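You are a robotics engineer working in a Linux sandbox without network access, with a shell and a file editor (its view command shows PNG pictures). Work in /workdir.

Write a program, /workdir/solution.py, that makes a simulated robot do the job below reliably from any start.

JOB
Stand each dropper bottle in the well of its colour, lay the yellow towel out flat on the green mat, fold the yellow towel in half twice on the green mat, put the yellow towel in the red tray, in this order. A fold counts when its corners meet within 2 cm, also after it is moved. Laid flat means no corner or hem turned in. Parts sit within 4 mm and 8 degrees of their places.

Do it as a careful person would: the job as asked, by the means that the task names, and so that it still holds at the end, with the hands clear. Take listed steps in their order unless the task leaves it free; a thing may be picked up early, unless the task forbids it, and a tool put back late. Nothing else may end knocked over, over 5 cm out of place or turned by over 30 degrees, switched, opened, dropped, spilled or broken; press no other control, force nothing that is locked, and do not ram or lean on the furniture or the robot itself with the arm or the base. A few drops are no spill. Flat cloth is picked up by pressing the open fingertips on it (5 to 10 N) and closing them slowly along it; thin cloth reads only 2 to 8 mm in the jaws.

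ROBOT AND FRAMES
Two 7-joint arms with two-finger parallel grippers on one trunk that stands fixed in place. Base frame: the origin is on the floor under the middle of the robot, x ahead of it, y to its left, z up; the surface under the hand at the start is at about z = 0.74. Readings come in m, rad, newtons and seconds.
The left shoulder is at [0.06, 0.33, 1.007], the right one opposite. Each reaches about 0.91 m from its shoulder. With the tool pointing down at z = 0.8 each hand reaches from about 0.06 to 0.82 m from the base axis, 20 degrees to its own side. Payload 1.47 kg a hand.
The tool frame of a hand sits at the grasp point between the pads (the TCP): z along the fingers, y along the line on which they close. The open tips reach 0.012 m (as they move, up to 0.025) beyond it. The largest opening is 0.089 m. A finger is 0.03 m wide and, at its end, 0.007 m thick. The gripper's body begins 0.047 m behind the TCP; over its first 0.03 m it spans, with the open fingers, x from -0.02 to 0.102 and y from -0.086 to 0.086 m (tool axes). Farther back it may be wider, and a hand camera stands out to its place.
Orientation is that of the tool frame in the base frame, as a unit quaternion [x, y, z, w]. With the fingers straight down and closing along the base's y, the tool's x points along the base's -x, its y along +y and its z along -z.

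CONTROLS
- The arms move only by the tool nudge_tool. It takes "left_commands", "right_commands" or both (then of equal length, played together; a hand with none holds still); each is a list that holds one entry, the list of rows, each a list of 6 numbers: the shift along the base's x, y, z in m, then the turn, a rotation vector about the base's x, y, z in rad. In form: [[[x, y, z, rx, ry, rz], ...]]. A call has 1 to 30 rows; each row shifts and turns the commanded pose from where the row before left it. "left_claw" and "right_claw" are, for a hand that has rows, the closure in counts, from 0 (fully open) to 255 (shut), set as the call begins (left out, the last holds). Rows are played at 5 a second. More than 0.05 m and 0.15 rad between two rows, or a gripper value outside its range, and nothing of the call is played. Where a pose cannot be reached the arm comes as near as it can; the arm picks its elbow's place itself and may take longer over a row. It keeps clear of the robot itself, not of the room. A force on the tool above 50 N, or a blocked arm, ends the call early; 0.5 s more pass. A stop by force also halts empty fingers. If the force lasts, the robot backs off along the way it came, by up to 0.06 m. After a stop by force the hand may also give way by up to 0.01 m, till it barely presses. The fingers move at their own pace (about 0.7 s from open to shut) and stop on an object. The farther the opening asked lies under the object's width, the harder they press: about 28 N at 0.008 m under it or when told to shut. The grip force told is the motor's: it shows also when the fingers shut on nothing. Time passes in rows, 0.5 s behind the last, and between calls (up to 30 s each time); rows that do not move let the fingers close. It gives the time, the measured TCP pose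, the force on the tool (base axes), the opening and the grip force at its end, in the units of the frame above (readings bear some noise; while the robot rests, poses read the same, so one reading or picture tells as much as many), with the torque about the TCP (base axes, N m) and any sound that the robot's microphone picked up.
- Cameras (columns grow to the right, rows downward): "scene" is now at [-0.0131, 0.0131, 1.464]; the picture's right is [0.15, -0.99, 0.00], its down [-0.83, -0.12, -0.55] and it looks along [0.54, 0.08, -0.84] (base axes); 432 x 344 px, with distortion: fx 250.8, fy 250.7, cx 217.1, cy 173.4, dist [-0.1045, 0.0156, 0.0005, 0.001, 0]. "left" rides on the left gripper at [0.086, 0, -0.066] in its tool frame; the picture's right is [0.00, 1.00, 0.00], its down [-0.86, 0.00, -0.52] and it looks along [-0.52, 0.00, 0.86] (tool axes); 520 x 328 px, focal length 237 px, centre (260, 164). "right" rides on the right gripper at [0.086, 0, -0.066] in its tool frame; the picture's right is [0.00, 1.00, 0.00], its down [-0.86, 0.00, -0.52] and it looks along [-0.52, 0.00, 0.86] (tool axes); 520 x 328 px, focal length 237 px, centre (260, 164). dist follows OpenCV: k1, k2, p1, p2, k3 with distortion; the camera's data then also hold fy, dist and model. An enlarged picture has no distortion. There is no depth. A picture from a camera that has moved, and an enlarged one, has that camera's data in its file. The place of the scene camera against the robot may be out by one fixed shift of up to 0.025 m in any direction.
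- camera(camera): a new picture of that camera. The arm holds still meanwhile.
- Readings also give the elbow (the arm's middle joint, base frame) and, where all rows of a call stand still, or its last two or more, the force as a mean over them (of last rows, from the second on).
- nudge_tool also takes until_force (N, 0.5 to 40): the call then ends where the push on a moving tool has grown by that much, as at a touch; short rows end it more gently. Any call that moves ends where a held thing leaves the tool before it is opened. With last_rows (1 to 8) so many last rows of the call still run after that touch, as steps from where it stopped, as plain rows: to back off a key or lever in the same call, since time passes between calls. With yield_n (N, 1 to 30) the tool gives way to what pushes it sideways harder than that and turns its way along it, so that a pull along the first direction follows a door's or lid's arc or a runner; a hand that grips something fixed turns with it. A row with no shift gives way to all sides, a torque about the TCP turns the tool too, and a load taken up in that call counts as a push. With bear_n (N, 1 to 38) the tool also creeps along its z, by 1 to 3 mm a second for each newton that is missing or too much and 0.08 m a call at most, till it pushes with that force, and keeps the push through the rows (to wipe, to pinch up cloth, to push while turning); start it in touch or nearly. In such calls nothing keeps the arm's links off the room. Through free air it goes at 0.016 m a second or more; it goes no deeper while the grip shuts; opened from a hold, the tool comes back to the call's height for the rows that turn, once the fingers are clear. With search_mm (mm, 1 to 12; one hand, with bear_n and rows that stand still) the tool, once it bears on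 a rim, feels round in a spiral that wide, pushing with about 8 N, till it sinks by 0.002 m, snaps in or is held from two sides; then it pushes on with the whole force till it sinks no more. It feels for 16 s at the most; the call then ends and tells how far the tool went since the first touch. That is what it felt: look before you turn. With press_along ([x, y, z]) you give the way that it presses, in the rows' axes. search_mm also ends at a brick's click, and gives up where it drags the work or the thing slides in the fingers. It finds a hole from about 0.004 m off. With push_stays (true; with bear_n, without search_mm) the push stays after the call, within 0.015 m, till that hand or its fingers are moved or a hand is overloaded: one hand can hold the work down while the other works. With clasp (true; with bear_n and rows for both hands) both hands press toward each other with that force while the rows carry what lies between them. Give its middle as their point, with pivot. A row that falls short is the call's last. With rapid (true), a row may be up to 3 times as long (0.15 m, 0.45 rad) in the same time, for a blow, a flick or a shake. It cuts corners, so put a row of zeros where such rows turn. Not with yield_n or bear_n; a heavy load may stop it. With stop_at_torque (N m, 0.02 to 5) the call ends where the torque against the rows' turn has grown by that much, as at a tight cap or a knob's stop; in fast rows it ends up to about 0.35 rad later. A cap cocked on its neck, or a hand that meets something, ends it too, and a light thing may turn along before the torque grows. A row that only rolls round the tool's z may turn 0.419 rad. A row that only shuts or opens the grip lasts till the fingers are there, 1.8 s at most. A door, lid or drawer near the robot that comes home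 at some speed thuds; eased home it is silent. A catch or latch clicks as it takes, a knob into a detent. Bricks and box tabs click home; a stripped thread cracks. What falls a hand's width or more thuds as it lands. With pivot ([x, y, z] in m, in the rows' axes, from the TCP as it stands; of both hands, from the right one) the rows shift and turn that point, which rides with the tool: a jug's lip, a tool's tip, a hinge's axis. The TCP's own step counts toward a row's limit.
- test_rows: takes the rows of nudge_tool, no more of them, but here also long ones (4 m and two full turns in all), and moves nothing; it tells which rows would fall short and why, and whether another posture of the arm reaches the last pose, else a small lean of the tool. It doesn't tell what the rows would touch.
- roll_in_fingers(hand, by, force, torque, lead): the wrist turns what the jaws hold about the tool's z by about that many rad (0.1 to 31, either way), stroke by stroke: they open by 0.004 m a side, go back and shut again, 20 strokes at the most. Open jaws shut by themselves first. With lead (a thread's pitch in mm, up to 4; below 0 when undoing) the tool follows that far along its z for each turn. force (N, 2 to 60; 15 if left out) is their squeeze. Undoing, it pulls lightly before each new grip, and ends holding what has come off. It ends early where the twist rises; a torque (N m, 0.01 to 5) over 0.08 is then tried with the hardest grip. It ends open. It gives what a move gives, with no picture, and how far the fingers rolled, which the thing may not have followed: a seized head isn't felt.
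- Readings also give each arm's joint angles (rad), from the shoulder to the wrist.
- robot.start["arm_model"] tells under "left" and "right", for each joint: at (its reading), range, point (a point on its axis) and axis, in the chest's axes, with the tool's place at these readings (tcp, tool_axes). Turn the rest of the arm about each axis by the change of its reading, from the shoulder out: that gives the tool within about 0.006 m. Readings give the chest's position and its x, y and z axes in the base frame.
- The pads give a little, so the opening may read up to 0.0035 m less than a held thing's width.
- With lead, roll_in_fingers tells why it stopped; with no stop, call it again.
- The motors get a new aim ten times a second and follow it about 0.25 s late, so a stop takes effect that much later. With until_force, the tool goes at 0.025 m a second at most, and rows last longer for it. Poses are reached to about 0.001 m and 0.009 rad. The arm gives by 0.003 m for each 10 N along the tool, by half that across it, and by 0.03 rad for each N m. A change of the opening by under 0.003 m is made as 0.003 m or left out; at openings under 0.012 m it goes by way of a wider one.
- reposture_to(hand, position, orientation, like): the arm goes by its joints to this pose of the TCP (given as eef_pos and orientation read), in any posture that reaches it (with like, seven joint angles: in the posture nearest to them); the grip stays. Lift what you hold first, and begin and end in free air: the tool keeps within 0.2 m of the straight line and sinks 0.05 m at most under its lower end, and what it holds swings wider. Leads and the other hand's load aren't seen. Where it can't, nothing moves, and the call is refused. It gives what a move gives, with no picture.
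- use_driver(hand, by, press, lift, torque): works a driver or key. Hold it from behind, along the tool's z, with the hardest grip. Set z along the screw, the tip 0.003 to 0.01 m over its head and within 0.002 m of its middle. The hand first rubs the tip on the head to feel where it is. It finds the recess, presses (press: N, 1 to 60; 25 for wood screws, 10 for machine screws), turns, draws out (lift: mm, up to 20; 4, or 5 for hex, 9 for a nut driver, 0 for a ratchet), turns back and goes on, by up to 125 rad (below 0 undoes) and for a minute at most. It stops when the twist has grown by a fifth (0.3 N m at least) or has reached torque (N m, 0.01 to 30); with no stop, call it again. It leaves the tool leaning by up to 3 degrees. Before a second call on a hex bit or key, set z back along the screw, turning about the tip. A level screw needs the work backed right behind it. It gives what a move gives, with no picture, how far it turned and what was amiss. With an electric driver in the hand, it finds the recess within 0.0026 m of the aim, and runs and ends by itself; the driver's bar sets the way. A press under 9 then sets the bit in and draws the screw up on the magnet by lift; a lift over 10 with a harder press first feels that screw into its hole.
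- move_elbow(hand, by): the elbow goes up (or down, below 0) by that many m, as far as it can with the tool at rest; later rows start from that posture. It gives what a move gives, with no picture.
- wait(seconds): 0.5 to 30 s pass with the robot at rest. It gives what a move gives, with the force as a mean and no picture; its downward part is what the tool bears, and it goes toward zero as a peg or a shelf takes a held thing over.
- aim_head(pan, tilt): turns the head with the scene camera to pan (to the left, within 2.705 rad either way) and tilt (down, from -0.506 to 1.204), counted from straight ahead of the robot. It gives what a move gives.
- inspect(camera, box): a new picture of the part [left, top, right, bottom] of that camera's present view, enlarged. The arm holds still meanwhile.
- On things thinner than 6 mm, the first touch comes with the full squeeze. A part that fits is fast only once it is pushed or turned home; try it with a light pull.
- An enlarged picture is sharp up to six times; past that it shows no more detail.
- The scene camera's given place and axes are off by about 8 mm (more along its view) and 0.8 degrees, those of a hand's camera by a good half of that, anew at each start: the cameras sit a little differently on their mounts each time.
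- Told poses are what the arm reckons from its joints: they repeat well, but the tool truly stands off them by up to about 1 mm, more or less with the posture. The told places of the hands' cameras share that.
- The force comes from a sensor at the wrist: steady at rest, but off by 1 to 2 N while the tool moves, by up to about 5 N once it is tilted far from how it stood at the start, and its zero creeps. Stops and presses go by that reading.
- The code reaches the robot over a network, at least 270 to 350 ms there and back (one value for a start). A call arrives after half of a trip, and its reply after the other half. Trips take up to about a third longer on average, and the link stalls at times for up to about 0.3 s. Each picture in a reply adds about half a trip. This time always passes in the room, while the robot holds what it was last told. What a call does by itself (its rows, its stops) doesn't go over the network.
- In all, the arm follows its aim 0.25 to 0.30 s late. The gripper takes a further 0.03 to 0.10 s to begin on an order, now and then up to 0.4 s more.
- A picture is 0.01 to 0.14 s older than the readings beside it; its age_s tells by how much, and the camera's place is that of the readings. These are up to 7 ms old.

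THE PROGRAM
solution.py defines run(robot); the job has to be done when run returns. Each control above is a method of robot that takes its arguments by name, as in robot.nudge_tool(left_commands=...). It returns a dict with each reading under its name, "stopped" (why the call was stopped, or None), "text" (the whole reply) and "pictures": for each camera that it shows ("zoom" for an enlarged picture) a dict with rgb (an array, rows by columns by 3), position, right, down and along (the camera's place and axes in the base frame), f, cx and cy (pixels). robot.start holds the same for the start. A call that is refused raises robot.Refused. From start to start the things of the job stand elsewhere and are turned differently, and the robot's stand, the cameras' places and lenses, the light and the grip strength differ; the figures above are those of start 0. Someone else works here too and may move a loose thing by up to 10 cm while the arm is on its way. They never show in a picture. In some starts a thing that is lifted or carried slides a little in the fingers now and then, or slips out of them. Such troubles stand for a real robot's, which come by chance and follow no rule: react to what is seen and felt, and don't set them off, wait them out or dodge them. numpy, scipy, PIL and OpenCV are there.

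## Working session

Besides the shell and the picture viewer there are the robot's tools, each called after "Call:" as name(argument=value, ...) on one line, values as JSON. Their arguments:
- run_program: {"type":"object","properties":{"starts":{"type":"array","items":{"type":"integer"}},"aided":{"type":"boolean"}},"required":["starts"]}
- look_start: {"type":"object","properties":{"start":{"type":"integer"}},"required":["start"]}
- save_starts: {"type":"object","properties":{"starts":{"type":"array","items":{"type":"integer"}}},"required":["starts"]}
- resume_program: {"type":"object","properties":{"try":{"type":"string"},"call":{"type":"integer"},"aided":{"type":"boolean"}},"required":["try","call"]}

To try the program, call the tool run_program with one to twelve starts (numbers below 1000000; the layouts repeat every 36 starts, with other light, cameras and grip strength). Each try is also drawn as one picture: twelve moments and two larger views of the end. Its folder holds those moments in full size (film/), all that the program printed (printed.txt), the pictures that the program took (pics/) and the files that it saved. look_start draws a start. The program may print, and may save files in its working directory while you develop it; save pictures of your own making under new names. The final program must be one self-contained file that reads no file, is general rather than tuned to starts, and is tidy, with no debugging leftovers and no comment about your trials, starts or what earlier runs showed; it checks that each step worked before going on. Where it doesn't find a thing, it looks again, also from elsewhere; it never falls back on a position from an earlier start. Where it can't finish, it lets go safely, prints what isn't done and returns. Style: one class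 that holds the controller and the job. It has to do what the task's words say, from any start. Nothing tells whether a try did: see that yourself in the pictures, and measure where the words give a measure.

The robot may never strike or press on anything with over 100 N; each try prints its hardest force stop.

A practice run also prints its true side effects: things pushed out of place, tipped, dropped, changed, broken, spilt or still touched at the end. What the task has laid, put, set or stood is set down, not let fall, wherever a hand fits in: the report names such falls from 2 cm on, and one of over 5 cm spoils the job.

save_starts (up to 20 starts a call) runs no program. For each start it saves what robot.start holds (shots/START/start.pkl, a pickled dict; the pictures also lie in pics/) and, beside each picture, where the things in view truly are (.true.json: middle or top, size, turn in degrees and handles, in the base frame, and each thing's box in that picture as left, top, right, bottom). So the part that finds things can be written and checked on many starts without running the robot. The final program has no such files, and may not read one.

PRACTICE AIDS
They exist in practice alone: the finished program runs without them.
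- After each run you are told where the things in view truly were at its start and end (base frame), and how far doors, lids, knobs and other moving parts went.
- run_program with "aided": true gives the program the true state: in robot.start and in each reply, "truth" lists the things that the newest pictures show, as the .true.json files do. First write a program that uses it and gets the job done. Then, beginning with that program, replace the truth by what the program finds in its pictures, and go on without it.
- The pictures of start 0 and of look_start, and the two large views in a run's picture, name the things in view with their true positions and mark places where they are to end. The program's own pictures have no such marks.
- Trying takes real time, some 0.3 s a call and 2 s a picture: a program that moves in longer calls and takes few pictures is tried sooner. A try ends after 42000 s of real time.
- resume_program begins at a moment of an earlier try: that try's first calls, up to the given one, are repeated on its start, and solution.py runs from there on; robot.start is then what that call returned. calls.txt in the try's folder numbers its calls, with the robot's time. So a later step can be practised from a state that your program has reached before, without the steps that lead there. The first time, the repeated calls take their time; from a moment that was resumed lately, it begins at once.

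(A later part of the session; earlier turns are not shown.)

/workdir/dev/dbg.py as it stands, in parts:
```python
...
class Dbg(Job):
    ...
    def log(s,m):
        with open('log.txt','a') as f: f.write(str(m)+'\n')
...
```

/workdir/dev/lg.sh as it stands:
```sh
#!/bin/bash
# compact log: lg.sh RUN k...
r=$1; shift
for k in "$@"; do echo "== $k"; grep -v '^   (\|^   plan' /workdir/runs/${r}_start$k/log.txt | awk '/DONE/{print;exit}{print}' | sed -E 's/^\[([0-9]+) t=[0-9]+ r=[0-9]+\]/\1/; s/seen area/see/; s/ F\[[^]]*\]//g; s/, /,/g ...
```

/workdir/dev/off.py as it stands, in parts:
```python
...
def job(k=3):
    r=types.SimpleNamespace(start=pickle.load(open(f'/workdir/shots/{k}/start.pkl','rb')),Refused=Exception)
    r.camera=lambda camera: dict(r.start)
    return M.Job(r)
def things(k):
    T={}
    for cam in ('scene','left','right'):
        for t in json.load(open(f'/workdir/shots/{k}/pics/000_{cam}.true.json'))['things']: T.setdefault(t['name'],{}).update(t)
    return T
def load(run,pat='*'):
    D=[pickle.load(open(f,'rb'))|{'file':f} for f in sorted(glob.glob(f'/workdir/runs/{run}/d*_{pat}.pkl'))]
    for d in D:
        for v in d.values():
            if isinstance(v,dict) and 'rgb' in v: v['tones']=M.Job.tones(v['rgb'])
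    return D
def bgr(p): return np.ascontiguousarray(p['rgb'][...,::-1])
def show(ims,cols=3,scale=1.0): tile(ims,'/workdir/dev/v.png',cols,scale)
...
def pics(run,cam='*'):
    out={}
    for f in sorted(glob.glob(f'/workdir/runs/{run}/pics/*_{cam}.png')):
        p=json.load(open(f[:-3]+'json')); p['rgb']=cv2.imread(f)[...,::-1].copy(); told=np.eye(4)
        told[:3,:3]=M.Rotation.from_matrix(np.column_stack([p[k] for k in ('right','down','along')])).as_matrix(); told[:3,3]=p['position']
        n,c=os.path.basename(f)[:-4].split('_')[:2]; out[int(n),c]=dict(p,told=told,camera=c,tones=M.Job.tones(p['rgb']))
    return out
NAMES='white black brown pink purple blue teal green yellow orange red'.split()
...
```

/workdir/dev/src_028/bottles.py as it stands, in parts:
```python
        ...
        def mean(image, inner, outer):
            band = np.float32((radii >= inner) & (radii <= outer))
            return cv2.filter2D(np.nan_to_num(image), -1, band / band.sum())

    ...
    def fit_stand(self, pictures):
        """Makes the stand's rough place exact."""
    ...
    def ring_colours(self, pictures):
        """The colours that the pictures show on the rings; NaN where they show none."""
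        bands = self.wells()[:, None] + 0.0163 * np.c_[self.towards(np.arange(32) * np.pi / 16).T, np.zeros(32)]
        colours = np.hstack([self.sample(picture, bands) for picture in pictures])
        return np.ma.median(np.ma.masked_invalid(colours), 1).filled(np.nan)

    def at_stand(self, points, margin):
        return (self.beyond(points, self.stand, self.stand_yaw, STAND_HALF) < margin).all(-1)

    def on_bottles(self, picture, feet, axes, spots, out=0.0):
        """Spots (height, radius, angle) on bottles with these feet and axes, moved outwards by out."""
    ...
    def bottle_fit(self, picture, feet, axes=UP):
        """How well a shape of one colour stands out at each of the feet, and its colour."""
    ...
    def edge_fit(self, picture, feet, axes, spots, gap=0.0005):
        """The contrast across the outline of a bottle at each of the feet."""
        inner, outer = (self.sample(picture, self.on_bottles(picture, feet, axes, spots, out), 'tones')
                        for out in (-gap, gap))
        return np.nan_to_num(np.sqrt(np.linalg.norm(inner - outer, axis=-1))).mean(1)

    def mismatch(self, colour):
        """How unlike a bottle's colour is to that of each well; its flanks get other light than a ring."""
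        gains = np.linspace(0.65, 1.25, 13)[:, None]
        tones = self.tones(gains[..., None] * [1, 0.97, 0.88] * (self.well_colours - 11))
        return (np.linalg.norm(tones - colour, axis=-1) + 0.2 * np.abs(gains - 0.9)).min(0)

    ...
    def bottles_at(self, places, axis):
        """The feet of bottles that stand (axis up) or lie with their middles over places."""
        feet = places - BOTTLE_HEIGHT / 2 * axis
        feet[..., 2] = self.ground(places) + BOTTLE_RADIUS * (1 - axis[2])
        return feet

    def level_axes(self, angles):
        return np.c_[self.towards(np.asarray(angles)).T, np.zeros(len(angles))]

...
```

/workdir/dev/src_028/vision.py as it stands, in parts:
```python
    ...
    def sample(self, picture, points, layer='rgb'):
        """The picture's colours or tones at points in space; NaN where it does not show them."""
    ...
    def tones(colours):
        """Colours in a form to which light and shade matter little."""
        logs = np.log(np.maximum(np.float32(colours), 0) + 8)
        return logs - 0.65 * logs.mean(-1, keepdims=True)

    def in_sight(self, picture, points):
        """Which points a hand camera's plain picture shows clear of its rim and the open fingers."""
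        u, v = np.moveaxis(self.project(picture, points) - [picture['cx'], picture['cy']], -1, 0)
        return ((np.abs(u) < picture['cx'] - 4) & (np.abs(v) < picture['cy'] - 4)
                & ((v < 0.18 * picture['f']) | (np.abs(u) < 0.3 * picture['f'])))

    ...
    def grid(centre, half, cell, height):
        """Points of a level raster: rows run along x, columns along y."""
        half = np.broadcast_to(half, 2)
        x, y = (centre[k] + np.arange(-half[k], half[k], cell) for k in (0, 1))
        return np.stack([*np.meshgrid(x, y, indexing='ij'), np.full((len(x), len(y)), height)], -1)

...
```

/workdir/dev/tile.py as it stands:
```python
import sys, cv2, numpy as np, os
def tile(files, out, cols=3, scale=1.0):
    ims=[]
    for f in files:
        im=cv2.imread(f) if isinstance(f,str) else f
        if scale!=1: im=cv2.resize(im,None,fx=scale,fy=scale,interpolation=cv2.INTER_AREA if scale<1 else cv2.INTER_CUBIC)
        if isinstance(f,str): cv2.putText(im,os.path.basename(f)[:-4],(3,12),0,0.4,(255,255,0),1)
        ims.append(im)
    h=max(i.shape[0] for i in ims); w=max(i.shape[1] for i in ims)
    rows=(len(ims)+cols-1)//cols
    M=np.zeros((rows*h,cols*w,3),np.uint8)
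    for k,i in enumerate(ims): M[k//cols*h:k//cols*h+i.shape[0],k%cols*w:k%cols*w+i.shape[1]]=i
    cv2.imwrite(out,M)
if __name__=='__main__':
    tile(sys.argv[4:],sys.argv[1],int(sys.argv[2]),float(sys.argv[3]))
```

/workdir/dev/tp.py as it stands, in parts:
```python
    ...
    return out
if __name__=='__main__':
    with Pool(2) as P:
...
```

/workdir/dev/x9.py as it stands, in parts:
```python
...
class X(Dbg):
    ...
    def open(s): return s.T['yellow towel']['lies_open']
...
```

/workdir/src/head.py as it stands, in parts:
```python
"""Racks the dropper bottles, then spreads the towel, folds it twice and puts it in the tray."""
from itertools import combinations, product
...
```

```bash
cd /workdir; W=170 dev/lg.sh 028 21 5 30 | grep -v "well shift\|touch after\|aim [a-z]* err" | head -110
```

```text
== 21
28 survey True [0.61,0.025] 0.475 -0.226
34 stand True ([0.12,0.275],(0.001))
43 found 11+0/11 {'purple': 2,'white': 3,'orange': 2,'blue': 3,'pink': 4,'red': 1,'black': 1,'yellow': 1,'green': 5,'teal': 1,'brown': 4}{}
48 FAILED white (([0.525,0.383,0.753]),90) | l [0.523,0.321,0.919] w0.0097
53 stand True ([0.12,0.275],(0.001))
63 found 10+1/11 {'purple': 3,'orange': 2,'blue': 3,'red': 2,'pink': 4,'yellow': 1,'black': 3,'teal': 2,'green': 4,'brown': 4}{'white': ([0.524,0.382,0.753],(([0.525,0.38
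87 DROPPED
87 FAILED brown (([0.406,0.379,0.778]),0) | l [0.432,0.377,0.859] w0.0099
92 stand True ([0.12,0.275],(0.001))
102 found 9+1/10 {'purple': 2,'orange': 3,'blue': 2,'red': 2,'pink': 4,'yellow': 1,'brown': 4,'green': 3,'teal': 1}{'white': ([0.524,0.383,0.753],(([0.525,0.383,0.753]),9
149 FAILED blue (([0.765,0.46 ,0.752]),89) | l [0.724,0.418,0.932] w0.0099
153 stand True ([0.12,0.275],(0.0))
163 found 5+2/7 {'orange': 2,'red': 3,'yellow': 1,'green': 1,'teal': 2}{'white': ([0.524,0.382,0.753],(([0.525,0.383,0.753]),90)),'blue': ([0.768,0.458,0.753],(([0.765,0.
170 DROPPED
170 FAILED teal (([0.615,0.232,0.753]),90) | l [0.591,0.252,0.858] w0.0099
175 stand True ([0.12,0.275],(0.001))
183 found 4+3/7 {'orange': 1,'red': 1,'yellow': 1,'green': 1}{'white': ([0.524,0.38,0.753],(([0.525,0.383,0.753]),90)),'blue': ([0.769,0.456,0.753],(([0.765,0.46 ,0.752])
218 DROPPED
218 FAILED orange (([0.475,0.41 ,0.753]),90) | l [0.482,0.389,0.858] w0.0099
223 stand True ([0.12,0.275],(0.001))
231 found 1+4/5 {'red': 2}{'white': ([0.648,0.357,0.753],(([0.648,0.36 ,0.752]),90)),'orange': ([0.476,0.408,0.753],(([0.475,0.41 ,0.753]),90)),'blue': ([0.769,0.455,0.75
247 aim fallen white err [-0.5,0.1,0.8] axis 81 
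247 righted white False standing False
252 stand True ([0.12,0.275],(0.0))
260 found 0+4/4 {}{'orange': ([0.476,0.407,0.753],(([0.475,0.41 ,0.753]),90)),'teal': ([0.618,0.232,0.753],(([0.615,0.232,0.753]),90)),'blue': ([0.769,0.457,0.753],(([0.7
262 aim fallen white err [-3.5,-13.9,0.8] axis -92 
268 righted white False standing False
273 stand True ([0.123,0.275],(-0.03))
283 found 0+4/4 {}{'white': ([0.64,0.341,0.753],(([0.648,0.352,0.752]),90)),'orange': ([0.476,0.408,0.753],(([0.475,0.41 ,0.753]),90)),'teal': ([0.618,0.232,0.753],(([0.6
285 aim fallen white err [-0.9,0.1,0.8] axis 65 
285 righted white False standing False
290 stand True ([0.123,0.275],(-0.03))
298 found 1+3/4 {'white': 27}{'orange': ([0.476,0.407,0.753],(([0.475,0.41 ,0.753]),90)),'blue': ([0.768,0.455,0.753],(([0.765,0.46 ,0.752]),89)),'teal': ([0.618,0.232,0.
300 aim white NONE tilt 0.00
300 FAILED white (([0.648,0.352,0.752]),90) | l [0.634,0.329,0.911] w0.0324
305 stand True ([0.123,0.275],(-0.03))
313 found 1+3/4 {'white': 17}{'orange': ([0.476,0.407,0.753],(([0.475,0.41 ,0.753]),90)),'teal': ([0.619,0.232,0.753],(([0.615,0.232,0.753]),90)),'blue': ([0.76,0.48,0.75
317 FAILED white (([0.648,0.352,0.752]),90) | l [0.651,0.326,0.819] w0.0103
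322 stand True ([0.123,0.275],(-0.03))
330 found 0+4/4 {}{'orange': ([0.476,0.407,0.753],(([0.475,0.41 ,0.753]),90)),'blue': ([0.769,0.455,0.753],(([0.765,0.46 ,0.752]),89)),'teal': ([0.619,0.232,0.753],(([0.6
332 aim fallen white err [-6.5,-12.3,0.8] axis -115 
332 righted white False standing False
337 stand True ([0.123,0.275],(-0.03))
345 found 0+4/4 {}{'orange': ([0.476,0.407,0.753],(([0.475,0.41 ,0.753]),90)),'teal': ([0.617,0.231,0.753],(([0.615,0.232,0.753]),90)),'blue': ([0.768,0.455,0.753],(([0.7
347 aim fallen white err [-0.9,-0.1,0.8] axis 65 
347 righted white False standing False
352 stand True ([0.123,0.275],(-0.03))
376 found 2+2/4 {'teal': 8,'white': 9}{'blue': ([0.765,0.463,0.753],(([0.765,0.46 ,0.752]),89)),'orange': ([0.476,0.408,0.753],(([0.475,0.41 ,0.753]),90))}
379 aim white NONE tilt 0.00
379 FAILED white (([0.648,0.352,0.752]),90) | l [0.645,0.344,0.91] w0.032
385 stand True ([0.123,0.275],(-0.031))
409 found 1+3/4 {'white': 6}{'blue': ([0.764,0.462,0.753],(([0.765,0.46 ,0.752]),89)),'teal': ([0.615,0.232,0.753],(([0.615,0.232,0.753]),90)),'orange': ([0.476,0.407,0.7
412 aim white NONE tilt 0.01
412 FAILED white (([0.648,0.352,0.752]),90) | l [0.648,0.358,0.911] w0.032
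413 BOTTLES False bias [1.3,0.0]
== 5
33 survey True [0.41,0.025] 0.473 -0.230
40 stand True ([0.12,0.276],(-0.001))
51 found 11+0/11 {'purple': 4,'yellow': 1,'white': 6,'blue': 8,'green': 4,'red': 0,'pink': 3,'orange': 1,'black': 4,'brown': 3,'teal': 7}{}
76 DROPPED
76 FAILED black (([0.381,0.323,0.753]),90) | l [0.426,0.321,0.858] w0.0099
82 stand True ([0.12,0.276],(-0.0))
105 found 9+1/10 {'yellow': 4,'red': 3,'purple': 4,'blue': 4,'orange': 1,'pink': 3,'green': 5,'teal': 6,'black': 29}{'brown': ([0.527,0.406,0.752],(([0.315,0.345,0.778]),
110 FAILED black (([0.381,0.323,0.753]),90) | l [0.4,0.325,0.817] w0.0099
116 stand True ([0.12,0.276],(-0.001))
139 found 9+0/10 {'red': 3,'yellow': 3,'purple': 4,'blue': 8,'pink': 3,'orange': 1,'green': 6,'teal': 7,'brown': 1}{}
190 DROPPED
190 FAILED blue (([0.157,0.321,0.769]),29) | l [0.215,0.297,0.856] w0.0099
195 stand True ([0.12,0.276],(-0.001))
217 found 5+1/7 {'red': 3,'yellow': 2,'green': 5,'orange': 1,'teal': 6}{'black': ([0.601,0.178,0.752],(([0.381,0.323,0.753]),90))}
330 FAILED red (([0.497,0.082,0.78 ]),0) | l [0.488,0.082,0.909] w0.0321
337 stand True ([0.12,0.276],(-0.001))
360 found 1+1/3 {'red': 1}{'black': ([0.38,0.324,0.752],(([0.381,0.323,0.753]),90))}
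377 aim fallen black err [0.1,0.9,-1.4] axis 177 
386 righted black True standing False
389 aim fallen black err [-1.1,-0.1,-1.4] axis 134 
398 righted black True standing True
419 stand True ([0.12,0.276],(0.0))
442 found 0+0/1 {}{}
448 filled [0,1,2,3,4,6,7,8,9,10] racked [0,1,2,3,4,6,7,8,9,10]
453 stand True ([0.12,0.276],(-0.001))
476 found 0+0/1 {}{}
482 filled [0,1,2,3,4,6,7,8,9,10] racked [0,1,2,3,4,6,7,8,9,10]
487 stand True ([0.12,0.276],(-0.001))
510 found 0+0/1 {}{}
516 filled [0,1,2,3,4,6,7,8,9,10] racked [0,1,2,3,4,6,7,8,9,10]
521 stand True ([0.12,0.276],(-0.001))
544 found 0+0/1 {}{}
550 filled [0,1,2,3,4,6,7,8,9,10] racked [0,1,2,3,4,6,7,8,9,10]
555 stand True ([0.12,0.276],(-0.0))
578 found 0+0/1 {}{}
584 filled [0,1,2,3,4,6,7,8,9,10] racked [0,1,2,3,4,6,7,8,9,10]
589 stand True ([0.12,0.276],(-0.0))
612 found 0+0/1 {}{}
618 filled [0,1,2,3,4,6,7,8,9,10] racked [0,1,2,3,4,6,7,8,9,10]
623 stand True ([0.12,0.276],(-0.001))
646 found 0+0/1 {}{}
652 filled [0,1,2,3,4,6,7,8,9,10] racked [0,1,2,3,4,6,7,8,9,10]
657 stand True ([0.12,0.276],(-0.0))
680 found 0+0/1 {}{}
686 filled [0,1,2,3,4,6,7,8,9,10] racked [0,1,2,3,4,6,7,8,9,10]
691 stand True ([0.12,0.276],(-0.0))
714 found 0+0/1 {}{}
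720 filled [0,1,2,3,4,6,7,8,9,10] racked [0,1,2,3,4,6,7,8,9,10]
720 BOTTLES False bias [1.3,0.0]
== 30
31 survey True [0.56,0.025] 0.474 -0.227
37 stand True ([0.12,0.275],(-0.002))
49 found 11+0/11 {'purple': 3,'orange': 2,'teal': 3,'blue': 2,'yellow': 4,'white': 2,'pink': 1,'red': 5,'black': 2,'brown': 7,'green': 5}{}
```

```bash
cd /workdir/dev; python3 - <<'EOF'
from off import *
P=pics('028_start13','left'); print(sorted(k[0] for k in P)[:40])
ims=[cv2.putText(bgr(P[k]),str(k[0]),(5,15),0,0.5,(255,255,255),1) for k in sorted(P) if 36<=k[0]<=57]
show(ims,3,1.0)
T=things(13)
for n in NAMES: print(n,T.get(n+' dropper bottle',{}).get('centre'))
EOF
```

```text
[0, 1, 23, 26, 30, 32, 35, 37, 46, 50, 52, 56, 59, 62, 65, 67, 70, 100, 104, 106, 110, 113, 116, 118, 121, 123, 141, 145, 148, 151, 154, 158, 160, 163, 165, 167, 182, 185, 187, 191]
white [0.664, 0.425, 0.778]
black [0.567, 0.49, 0.778]
brown [0.615, 0.426, 0.778]
pink [0.538, 0.376, 0.778]
purple [0.493, 0.471, 0.778]
blue [0.492, 0.302, 0.778]
teal [0.675, 0.34, 0.778]
green [0.623, 0.489, 0.778]
yellow [0.623, 0.373, 0.778]
orange [0.472, 0.395, 0.778]
red [0.597, 0.308, 0.778]
```

View /workdir/dev/v.png

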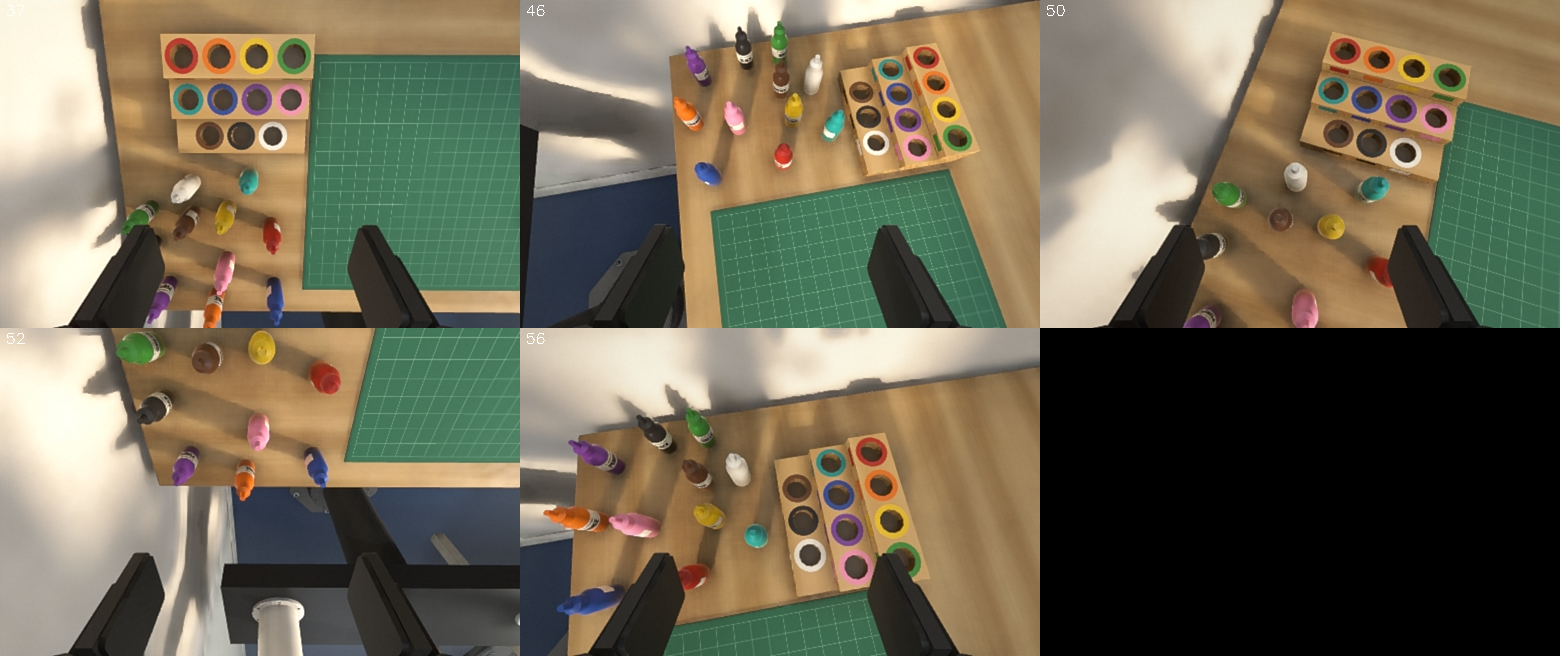

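```bash
cd /workdir; ls runs/028_start13/pics | head -20; ls runs/028_start13 | head -12; for r in runs/*; do n=$(ls $r | grep -c zoom.pkl); [ $n -gt 0 ] && echo $r $n $(ls $r/pics | grep -c left.png); done; head -c 600 runs/028_start13/calls.txt; cat runs/028_start13/pics/046_left.json | head -c 900
```

```text
000_left.json
000_left.png
000_right.json
000_right.png
000_scene.json
000_scene.png
001_left.json
001_left.png
002_right.json
002_right.png
007_scene.json
007_scene.png
009_right.json
009_right.png
012_right.json
012_right.png
014_right.json
014_right.png
017_right.json
017_right.png
calls.txt
d001_zoom.pkl
d002_zoom.pkl
d003_zoom.pkl
d004_zoom.pkl
d005_zoom.pkl
d006_zoom.pkl
d007_zoom.pkl
d008_zoom.pkl
d009_zoom.pkl
d010_zoom.pkl
d011_zoom.pkl
runs/026_start18 18 18
runs/026_start23 5 11
runs/026_start5 5 11
runs/026_start8 7 11
runs/027_start13 62 110
runs/027_start18 37 11
runs/027_start21 39 60
runs/027_start5 51 32
runs/028_start13 55 81
runs/028_start21 63 69
runs/028_start30 66 109
runs/028_start5 84 129
1 0.2 s camera
2 0.6 s camera
3 3.0 s reposture_to
4 8.5 s nudge_tool
5 13.2 s nudge_tool
6 13.5 s camera
7 17.3 s nudge_tool
8 17.6 s camera
9 21.0 s nudge_tool
10 21.3 s camera
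11 25.3 s nudge_tool
12 25.6 s camera
13 28.0 s nudge_tool
14 28.3 s camera
15 31.3 s nudge_tool
16 31.6 s camera
17 35.6 s nudge_tool
18 37.7 s nudge_tool
19 38.0 s camera
20 40.9 s nudge_tool
21 41.1 s camera
22 44.9 s reposture_to
23 45.9 s nudge_tool
24 46.2 s camera
25 49.6 s nudge_tool
26 49.9 s camera
27 53.0 s nudge_tool
28 53.3 s camera
29 55.0 s nudge_tool
30 55.3 s camera
31 57.9 s reposture_to
32 59.0 s nu{"position": [0.5747, 0.2129, 1.0902], "right": [0.9846, -0.1751, 0.0], "down": [-0.1696, -0.9532, -0.2506], "along": [0.0439, 0.2467, -0.9681], "f": 237.2, "cx": 260.0, "cy": 164.0, "age_s": 0.026}
```

```bash
cd /workdir/dev; cat > bb.py <<'EOF'
"builds /tmp/bench.pkl: bottle surveys with truth"
from off import *
B=[]
for run in '026_start18 026_start23 026_start5 026_start8 027_start13 027_start18 027_start21 027_start5 028_start13 028_start21 028_start30 028_start5'.split():
    k=int(run.split('start')[1]); Z=load(run,'zoom'); L=pics(run,'left'); zf=sorted(glob.glob(f'/workdir/runs/{run}/pics/*_zoom.json'))
    zn={}
    for f in zf:
        p=json.load(open(f)); zn[tuple(np.round(p['position']+p['along'],4))]=zn.get(tuple(np.round(p['position']+p['along'],4)),[])+[int(os.path.basename(f)[:3])]
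    last=0
    for z in Z:
        c=[n for n in zn.get(tuple(np.round(list(z['pic']['position'])+list(z['pic']['along']),4)),[]) if n>last]; z['num']=last=c[0] if c else last
    j=job(k); j.mount=Z[0]['mount']; j.mat=Z[0]['mat']; j.mat_size=np.array([.36,.36]); j.mat_yaw=0.; j.stand=np.array([*(j.mat+[.12,.275]),.74]); j.stand_yaw=0.
    j.fit_stand([z['pic'] for z in Z[:2]]); wc=j.ring_colours([z['pic'] for z in Z[:2]]); seen=[]
    for a,b in zip(Z,Z[1:]):
        P=[L[key] for key in sorted(L) if a['num']<key[0]<b['num']]
        if len(P)<3: continue
        T={w:b['truth'].get(n+' dropper bottle') for w,n in enumerate(NAMES)}
        sig=np.array([t['centre'] if t else [0,0,0] for t in T.values()])
        if any(np.abs(sig-s).max()<0.005 for s in seen): continue
        seen.append(sig)
        B.append(dict(run=run,k=k,n=b['num'],pictures=[{q:v for q,v in p.items() if q!='tones'} for p in P],mount=j.mount,mat=j.mat,stand=j.stand,yaw=j.stand_yaw,wc=wc,truth=T))
        print(run,b['num'],len(P),''.join('?' if not t else 'L' if t.get('tilt',0)>20 else 'r' if j.at_stand(np.array(t['centre']),0) else 's' for t in T.values()))
pickle.dump(B,open('/tmp/bench.pkl','wb'))
print([t for b in B for t in b['truth'].values() if t and t.get('tilt',0)>20][0])
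EOF
python3 bb.py
```

```text
026_start18 71 4 sssssssssss
026_start23 52 3 sssssssssss
026_start5 62 3 sssssssssss
026_start8 53 3 sssssssssss
027_start13 70 9 sssssssssss
027_start13 250 10 rssrrrrrrrs
027_start13 310 9 rsrrrrrrrrs
027_start13 353 10 rsrrrrrrrrs
027_start13 444 10 rsrrrrrrrrr
027_start18 58 3 sssssssssss
027_start21 59 5 sssssssssss
027_start21 132 3 rrrLsssssss
027_start5 63 3 sssssssssss
027_start5 147 3 rssssssssss
027_start5 341 3 rrrrrrrrrrs
027_start5 395 9 rrrrrrrrrrr
028_start13 74 9 sssssssssss
028_start13 127 9 rssssssssss
028_start13 171 10 rssLsssssss
028_start13 207 9 rLsLsssssss
028_start13 320 9 rLsLrrrrsss
028_start13 406 9 rLsLrrrrrrr
028_start13 471 9 rLsrrrrrrrr
028_start13 523 9 rLrrrrrrrrr
028_start21 56 4 sssssssssss
028_start21 81 4 Lssssssssss
028_start21 128 4 Lrsssssssss
028_start21 197 4 LrrrrLsssss
028_start21 219 3 LrrrrLLssss
028_start21 271 3 LrrrrLLrrLs
028_start21 302 3 LrrrrLLrrLr
028_start21 327 4 LrrrrLLrrLr
028_start30 67 5 sssssssssss
028_start30 108 8 Lssssssssss
028_start30 184 5 LrrrLssssss
028_start30 265 5 LrrrLrrLsss
028_start30 413 8 LrrrLrrLrrr
028_start5 68 4 sssssssssss
028_start5 133 9 rLsssssssss
028_start5 258 9 rLrrrLsssss
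028_start5 409 9 rLrrrLrrrrs
028_start5 496 9 rrrrrLrrrrr
028_start5 709 9 rrrrrLrrrrr
028_start5 779 9 rrrrrLrrrrr
{'name': 'pink dropper bottle', 'centre': [0.625, 0.287, 0.753], 'size': [0.025, 0.025, 0.077], 'yaw': 177.0, 'tilt': 90, 'foot_top_z': [0.738, 0.767]}
```

```bash
cd /workdir/dev; cat > bl.py <<'EOF'
from off import *
B=pickle.load(open('/tmp/bench.pkl','rb'))
J=job(3)
def setup(b):
    j=J; j.mount=b['mount']; j.mat=b['mat']; j.mat_size=np.array([.36,.36]); j.mat_yaw=0.; j.stand=b['stand']; j.stand_yaw=b['yaw']; j.well_colours=b['wc']
    j.wall_y=j.mat[1]+.474; j.front_x=j.mat[0]-.228; j.refuted=[]
    P=[dict(p,tones=j.tones(p['rgb'])) for p in b['pictures']]
    T={w:t for w,t in b['truth'].items() if t and (t.get('tilt',0)>20 or not j.at_stand(np.array(t['centre']),0))}
    j.racked=[w for w in range(11) if w not in T]
    return j,P,{w:t for w,t in T.items() if t['centre'][0]>j.front_x}
EOF
python3 - <<'EOF'
from bl import *
ims=[]
for i,v in ((4,0),(4,1),(4,2),(8,4),(36,0),(36,1),(36,2),(23,0),(23,4),(30,0),(30,1),(30,2)):
    j,P,T=setup(B[i]); ims.append(cv2.putText(bgr(P[v]),f"{B[i]['run']} {i}/{v}",(5,15),0,0.5,(255,255,255),1))
show(ims,3,1)
EOF
```

```text
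(no output)
```

View /workdir/dev/v.png

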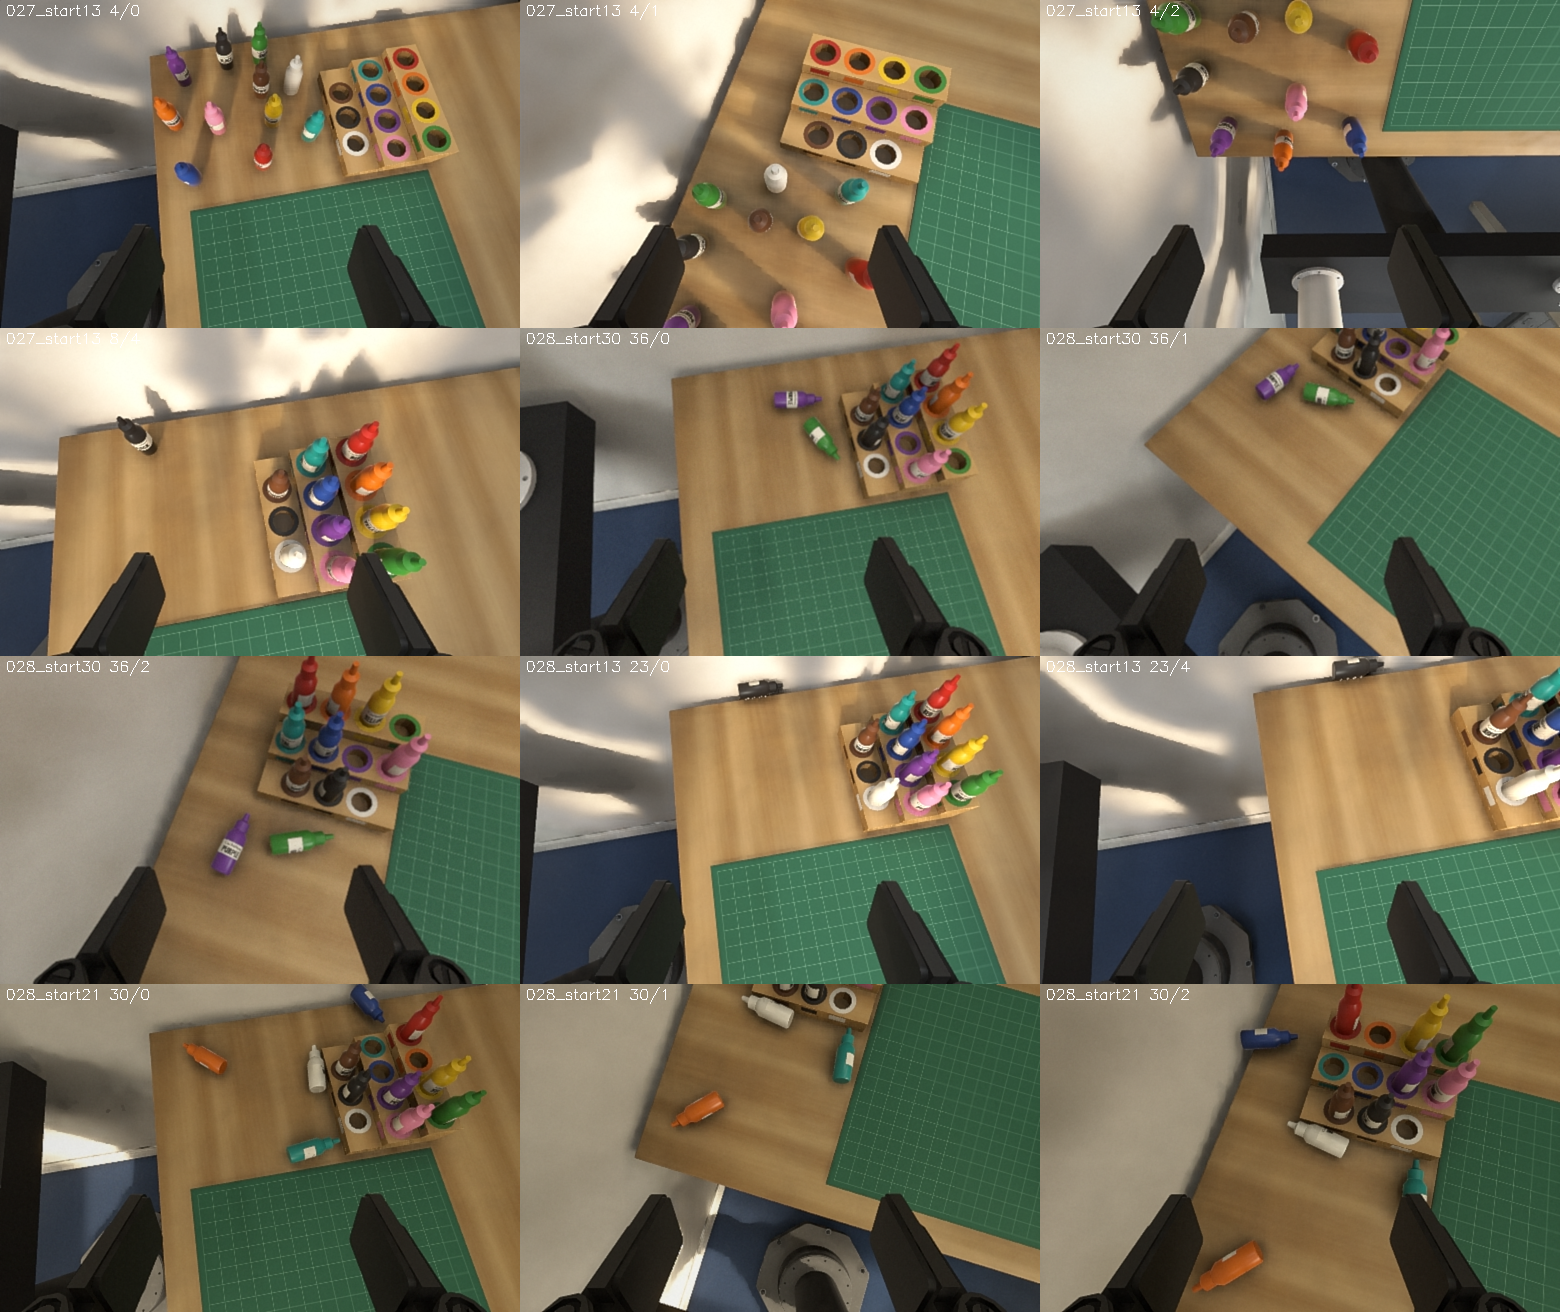

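```bash
cd /workdir/dev; cat > b1.py <<'EOF'
from bl import *
import time
def true_axis(j,P,t):
    if t.get('tilt',0)<20: return M.UP
    A=j.level_axes(np.arange(72)*np.pi/36); c=np.array([t['centre']],float)
    s=[sum(j.edge_fit(p,j.bottles_at(c.copy(),a),a,M.BOTTLE_PROFILE,0.0012)[0]+j.bottle_fit(p,j.bottles_at(c.copy(),a),a)[0][0] for p in P) for a in A]
    return A[np.argmax(s)]
if __name__=='__main__':
  for i in (4,16,22,23,28,31,35,37,38,39):
    j,P,T=setup(B[i]); print(i,B[i]['run'],len(P))
    for w,t in T.items():
        a=true_axis(j,P,t); feet=j.bottles_at(j.grid(t['centre'],0.003,0.001,0).reshape(-1,3),a)
        F=[j.bottle_fit(p,feet,a) for p in P]; E=np.array([j.edge_fit(p,feet,a,M.BOTTLE_PROFILE,0.0012) for p in P]); f=np.array([x[0] for x in F]); k=(np.sort(f+E,0)[-2:].sum(0)).argmax()
        if w in (0,1,2) or a[2]==0 or np.sort(f[:,k])[-2]<0.3: print('  ',NAMES[w],'SL'[int(a[2]==0)],'fit',np.round(f[:6,k],2),'edge',np.round(E[:6,k],2),'mis',np.round([j.mismatch(x[1][k])[w] for x in F[:6]],2))
EOF
python3 b1.py
```

```text
4 027_start13 9
   white S fit [ 0.34 -0.01  0.    0.56  0.21  0.39] edge [0.34 0.21 0.   0.52 0.26 0.37] mis [0.08 0.06  nan 0.13 0.06 0.08]
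   black S fit [ 0.14 -0.02  0.13  0.16  0.18  0.  ] edge [0.57 0.41 0.43 0.47 0.53 0.36] mis [0.14 0.13 0.1  0.12 0.18  nan]
   brown S fit [ 0.13  0.15 -0.12  0.05  0.16  0.05] edge [0.45 0.36 0.34 0.37 0.47 0.51] mis [0.15 0.3  0.24 0.13 0.12 0.21]
   green S fit [0.29 0.17 0.12 0.25 0.26 0.18] edge [0.47 0.5  0.39 0.51 0.37 0.38] mis [0.1  0.09 0.03 0.06 0.1  0.15]
16 028_start13 9
   white S fit [0.34 0.08 0.   0.56 0.19 0.34] edge [0.34 0.21 0.   0.5  0.25 0.36] mis [0.11 0.07  nan 0.13 0.06 0.1 ]
   black S fit [ 0.17 -0.02  0.1   0.09  0.21  0.  ] edge [0.57 0.41 0.41 0.51 0.51 0.35] mis [0.22 0.12 0.16 0.12 0.25  nan]
   brown S fit [ 0.14  0.16  0.27 -0.14  0.07  0.06] edge [0.33 0.32 0.46 0.39 0.31 0.33] mis [0.22 0.15 0.13 0.11 0.22 0.21]
   green S fit [0.28 0.15 0.15 0.24 0.26 0.18] edge [0.4  0.42 0.55 0.52 0.33 0.29] mis [0.15 0.1  0.08 0.05 0.14 0.13]
22 028_start13 9
   black L fit [0.34 0.13 0.12 0.12 0.3  0.05] edge [0.52 0.5  0.45 0.51 0.49 0.32] mis [0.3  0.41 0.38 0.36 0.27 0.26]
   brown S fit [ 0.18  0.12  0.28 -0.09  0.24  0.12] edge [0.35 0.29 0.47 0.45 0.29 0.3 ] mis [0.19 0.25 0.13 0.09 0.18 0.23]
23 028_start13 9
   black L fit [0.33 0.25 0.18 0.16 0.18 0.09] edge [0.49 0.5  0.46 0.54 0.47 0.35] mis [0.35 0.34 0.35 0.39 0.31 0.24]
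28 028_start21 3
   white L fit [0.42 0.27 0.61] edge [0.54 0.62 0.71] mis [0.1  0.12 0.12]
   blue L fit [0.4  0.   0.33] edge [0.57 0.   0.65] mis [0.11  nan 0.21]
   teal L fit [0.54 0.38 0.15] edge [0.6  0.58 0.48] mis [0.16 0.15 0.13]
   green S fit [0.23 0.25 0.  ] edge [0.4 0.5 0. ] mis [0.05 0.2   nan]
   red S fit [0.24 0.47 0.  ] edge [0.55 0.49 0.15] mis [0.05 0.33  nan]
31 028_start21 4
   white L fit [0.35 0.39 0.58 0.  ] edge [0.56 0.68 0.71 0.  ] mis [0.13 0.14 0.12  nan]
   blue L fit [0.4  0.   0.31 0.  ] edge [0.59 0.   0.65 0.  ] mis [0.15  nan 0.21  nan]
   teal L fit [0.56 0.42 0.15 0.  ] edge [0.61 0.58 0.49 0.  ] mis [0.2  0.18 0.12  nan]
   orange L fit [0.38 0.43 0.25 0.46] edge [0.49 0.56 0.52 0.5 ] mis [0.28 0.3  0.24 0.22]
35 028_start30 5
   white L fit [0.13 0.05 0.18 0.   0.17] edge [0.23 0.18 0.28 0.   0.3 ] mis [0.32 0.31 0.24  nan 0.22]
   purple L fit [0.53 0.39 0.54 0.   0.43] edge [0.52 0.45 0.51 0.21 0.53] mis [0.21 0.17 0.15  nan 0.18]
   green L fit [0.31 0.4  0.26 0.   0.28] edge [0.48 0.48 0.5  0.   0.52] mis [0.26 0.23 0.24  nan 0.24]
37 028_start5 4
   white S fit [0.46 0.06 0.13 0.23] edge [0.51 0.4  0.39 0.5 ] mis [0.05 0.08 0.06 0.07]
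   black S fit [0.25 0.31 0.   0.28] edge [0.5  0.57 0.   0.49] mis [0.1 0.3 nan 0.2]
   brown S fit [0.21 0.17 0.2  0.21] edge [0.46 0.48 0.41 0.49] mis [0.09 0.05 0.06 0.04]
   pink S fit [0.14 0.46 0.   0.3 ] edge [0.45 0.42 0.   0.43] mis [0.09 0.06  nan 0.07]
   purple S fit [0.02 0.28 0.48 0.29] edge [0.44 0.52 0.58 0.3 ] mis [0.32 0.11 0.08 0.11]
   teal S fit [0.22 0.21 0.   0.25] edge [0.57 0.55 0.   0.61] mis [0.06 0.12  nan 0.04]
38 028_start5 9
   black L fit [0.22 0.35 0.03 0.28 0.05 0.2 ] edge [0.49 0.5  0.19 0.49 0.48 0.43] mis [0.13 0.03 0.06 0.04 0.2  0.12]
   brown S fit [0.19 0.1  0.12 0.23 0.22 0.05] edge [0.43 0.52 0.46 0.46 0.49 0.46] mis [0.03 0.13 0.04 0.08 0.03 0.03]
   pink S fit [0.16 0.42 0.   0.3  0.14 0.16] edge [0.44 0.42 0.   0.42 0.43 0.44] mis [0.08 0.05  nan 0.08 0.07 0.1 ]
   teal S fit [0.22 0.22 0.   0.26 0.19 0.  ] edge [0.57 0.54 0.   0.63 0.48 0.  ] mis [0.05 0.07  nan 0.05 0.05  nan]
   green S fit [0.23 0.07 0.08 0.2  0.25 0.2 ] edge [0.51 0.43 0.24 0.48 0.57 0.56] mis [0.1  0.25 0.15 0.09 0.16 0.09]
39 028_start5 9
   black L fit [0.32 0.23 0.01 0.31 0.13 0.29] edge [0.5  0.46 0.19 0.47 0.5  0.39] mis [0.05 0.05 0.05 0.09 0.18 0.13]
   teal S fit [0.21 0.23 0.   0.27 0.18 0.  ] edge [0.58 0.55 0.   0.6  0.45 0.  ] mis [0.06 0.07  nan 0.07 0.07  nan]
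   green S fit [0.21 0.12 0.1  0.19 0.27 0.19] edge [0.51 0.43 0.24 0.45 0.57 0.57] mis [0.12 0.23 0.14 0.07 0.09 0.03]
```

```bash
cd /workdir/dev; cat > b2.py <<'EOF'
from bl import *
from b1 import true_axis
from itertools import product
import time
UP=M.UP
def tones(c,off,k):
    l=np.log(np.maximum(np.float32(c),0)+off); return l-k*l.mean(-1,keepdims=True)
SKIN=np.array([[(0.008,0.0125,a) for a in (-0.7,-0.23,0.23,0.7)],
   [(0.041,0.0125,-0.7),(0.041,0.0125,-0.2),(0.048,0.0105,-0.9),(0.058,0.0086,-0.45)],
   [(0.041,0.0125,0.7),(0.041,0.0125,0.2),(0.048,0.0105,0.9),(0.058,0.0086,0.45)],
   [(0.057,0.0086,0),(0.063,0.008,0),(0.065,0.005,-1.3),(0.065,0.005,1.3)]])
def samples(j,p,feet,a):
    I=j.on_bottles(p,feet,a,SKIN); O=j.on_bottles(p,feet,a,M.BOTTLE_OUTLINE,0.003)
    i,o=j.sample(p,I),j.sample(p,O); vis=j.in_sight(p,I[:,[1,13]]).all(1)
    i[~vis]=np.nan
    return i,o
if __name__=='__main__':
  out=[]
  for n,b in enumerate(B):
    j,P,T=setup(b); P=P[:6]
    if not T: continue
    for lying in (0,1):
        if lying and not any(t.get('tilt',0)>20 for t in T.values()) and n%3: continue
        axes=j.level_axes(np.arange(16)*np.pi/8) if lying else [UP]
        places=j.grid(j.mat+[0.05,0.22],[0.3,0.25],0.004 if lying else 0.003,j.table_z).reshape(-1,3)
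        places=places[~(j.at_stand(places,0.008)|(places[:,1]>j.wall_y-0.008)|(places[:,0]<j.front_x+0.005))]
        keepi,keepo,kp,ka=[],[],[],[]
        for a in axes:
            S=[samples(j,p,j.bottles_at(places.copy(),a),a) for p in P]; I=np.array([s[0] for s in S]); O=np.array([s[1] for s in S])
            ti,to=tones(I,20,.6),tones(O,20,.6); c=ti.mean(2,keepdims=True); wi=np.linalg.norm(ti-c,axis=-1).mean(2); wo=np.linalg.norm(to-c,axis=-1).mean(2)
            f=np.sort(np.nan_to_num((wo-wi)/(wo+wi+.15)),0)[-2:].mean(0); k=np.flatnonzero(f>0.17)
            keepi.append(np.float16(I[:,k])); keepo.append(np.float16(O[:,k])); kp.append(places[k]); ka.append(np.tile(a,(len(k),1)))
        out.append(dict(n=n,lying=lying,I=np.concatenate(keepi,1),O=np.concatenate(keepo,1),places=np.concatenate(kp),axes=np.concatenate(ka)))
        print(n,lying,len(out[-1]['places']),end='; ',flush=True)
  pickle.dump(out,open('/tmp/cands.pkl','wb'))
EOF
time python3 b2.py; ls -la /tmp/cands.pkl; free -g | head -2
```

```text
0 0 4277; 0 1 29798; 1 0 4234; 2 0 3539; 3 0 3709; 3 1 27315; 4 0 6528; 5 0 4183; 6 0 3741; 6 1 39855; 7 0 4009; 8 0 3679; 9 0 3529; 9 1 26285; 10 0 5236; 11 0 3095; 11 1 26405; 12 0 2522; 12 1 23079; 13 0 2390; 14 0 1294; 16 0 6584; 17 0 6370; 18 0 5855; 18 1 48333; 19 0 5902; 19 1 49650; 20 0 4705; 20 1 47026; 21 0 4192; 21 1 41877; 22 0 3827; 22 1 39562; 23 0 3340; 23 1 36988; 24 0 4348; 24 1 33402; 25 0 4336; 25 1 32930; 26 0 4128; 26 1 32901; 27 0 3633; 27 1 32016; 28 0 2903; 28 1 26221; 29 0 2546; 29 1 24161; 30 0 2370; 30 1 23046; 31 0 2828; 31 1 27049; 32 0 5437; 33 0 5748; 33 1 49863; 34 0 4338; 34 1 37980; 35 0 3865; 35 1 35649; 36 0 3673; 36 1 38559; 37 0 3675; 38 0 5552; 38 1 46252; 39 0 4935; 39 1 44640; 40 0 3760; 40 1 36661; -rw-r--r-- 1 agent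 agent 1394245140 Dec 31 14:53 /tmp/cands.pkl
               total        used        free      shared  buff/cache   available
Mem:               3           0           3           0           0           3
real	4m33.872s
user	4m22.015s
sys	0m11.924s
```

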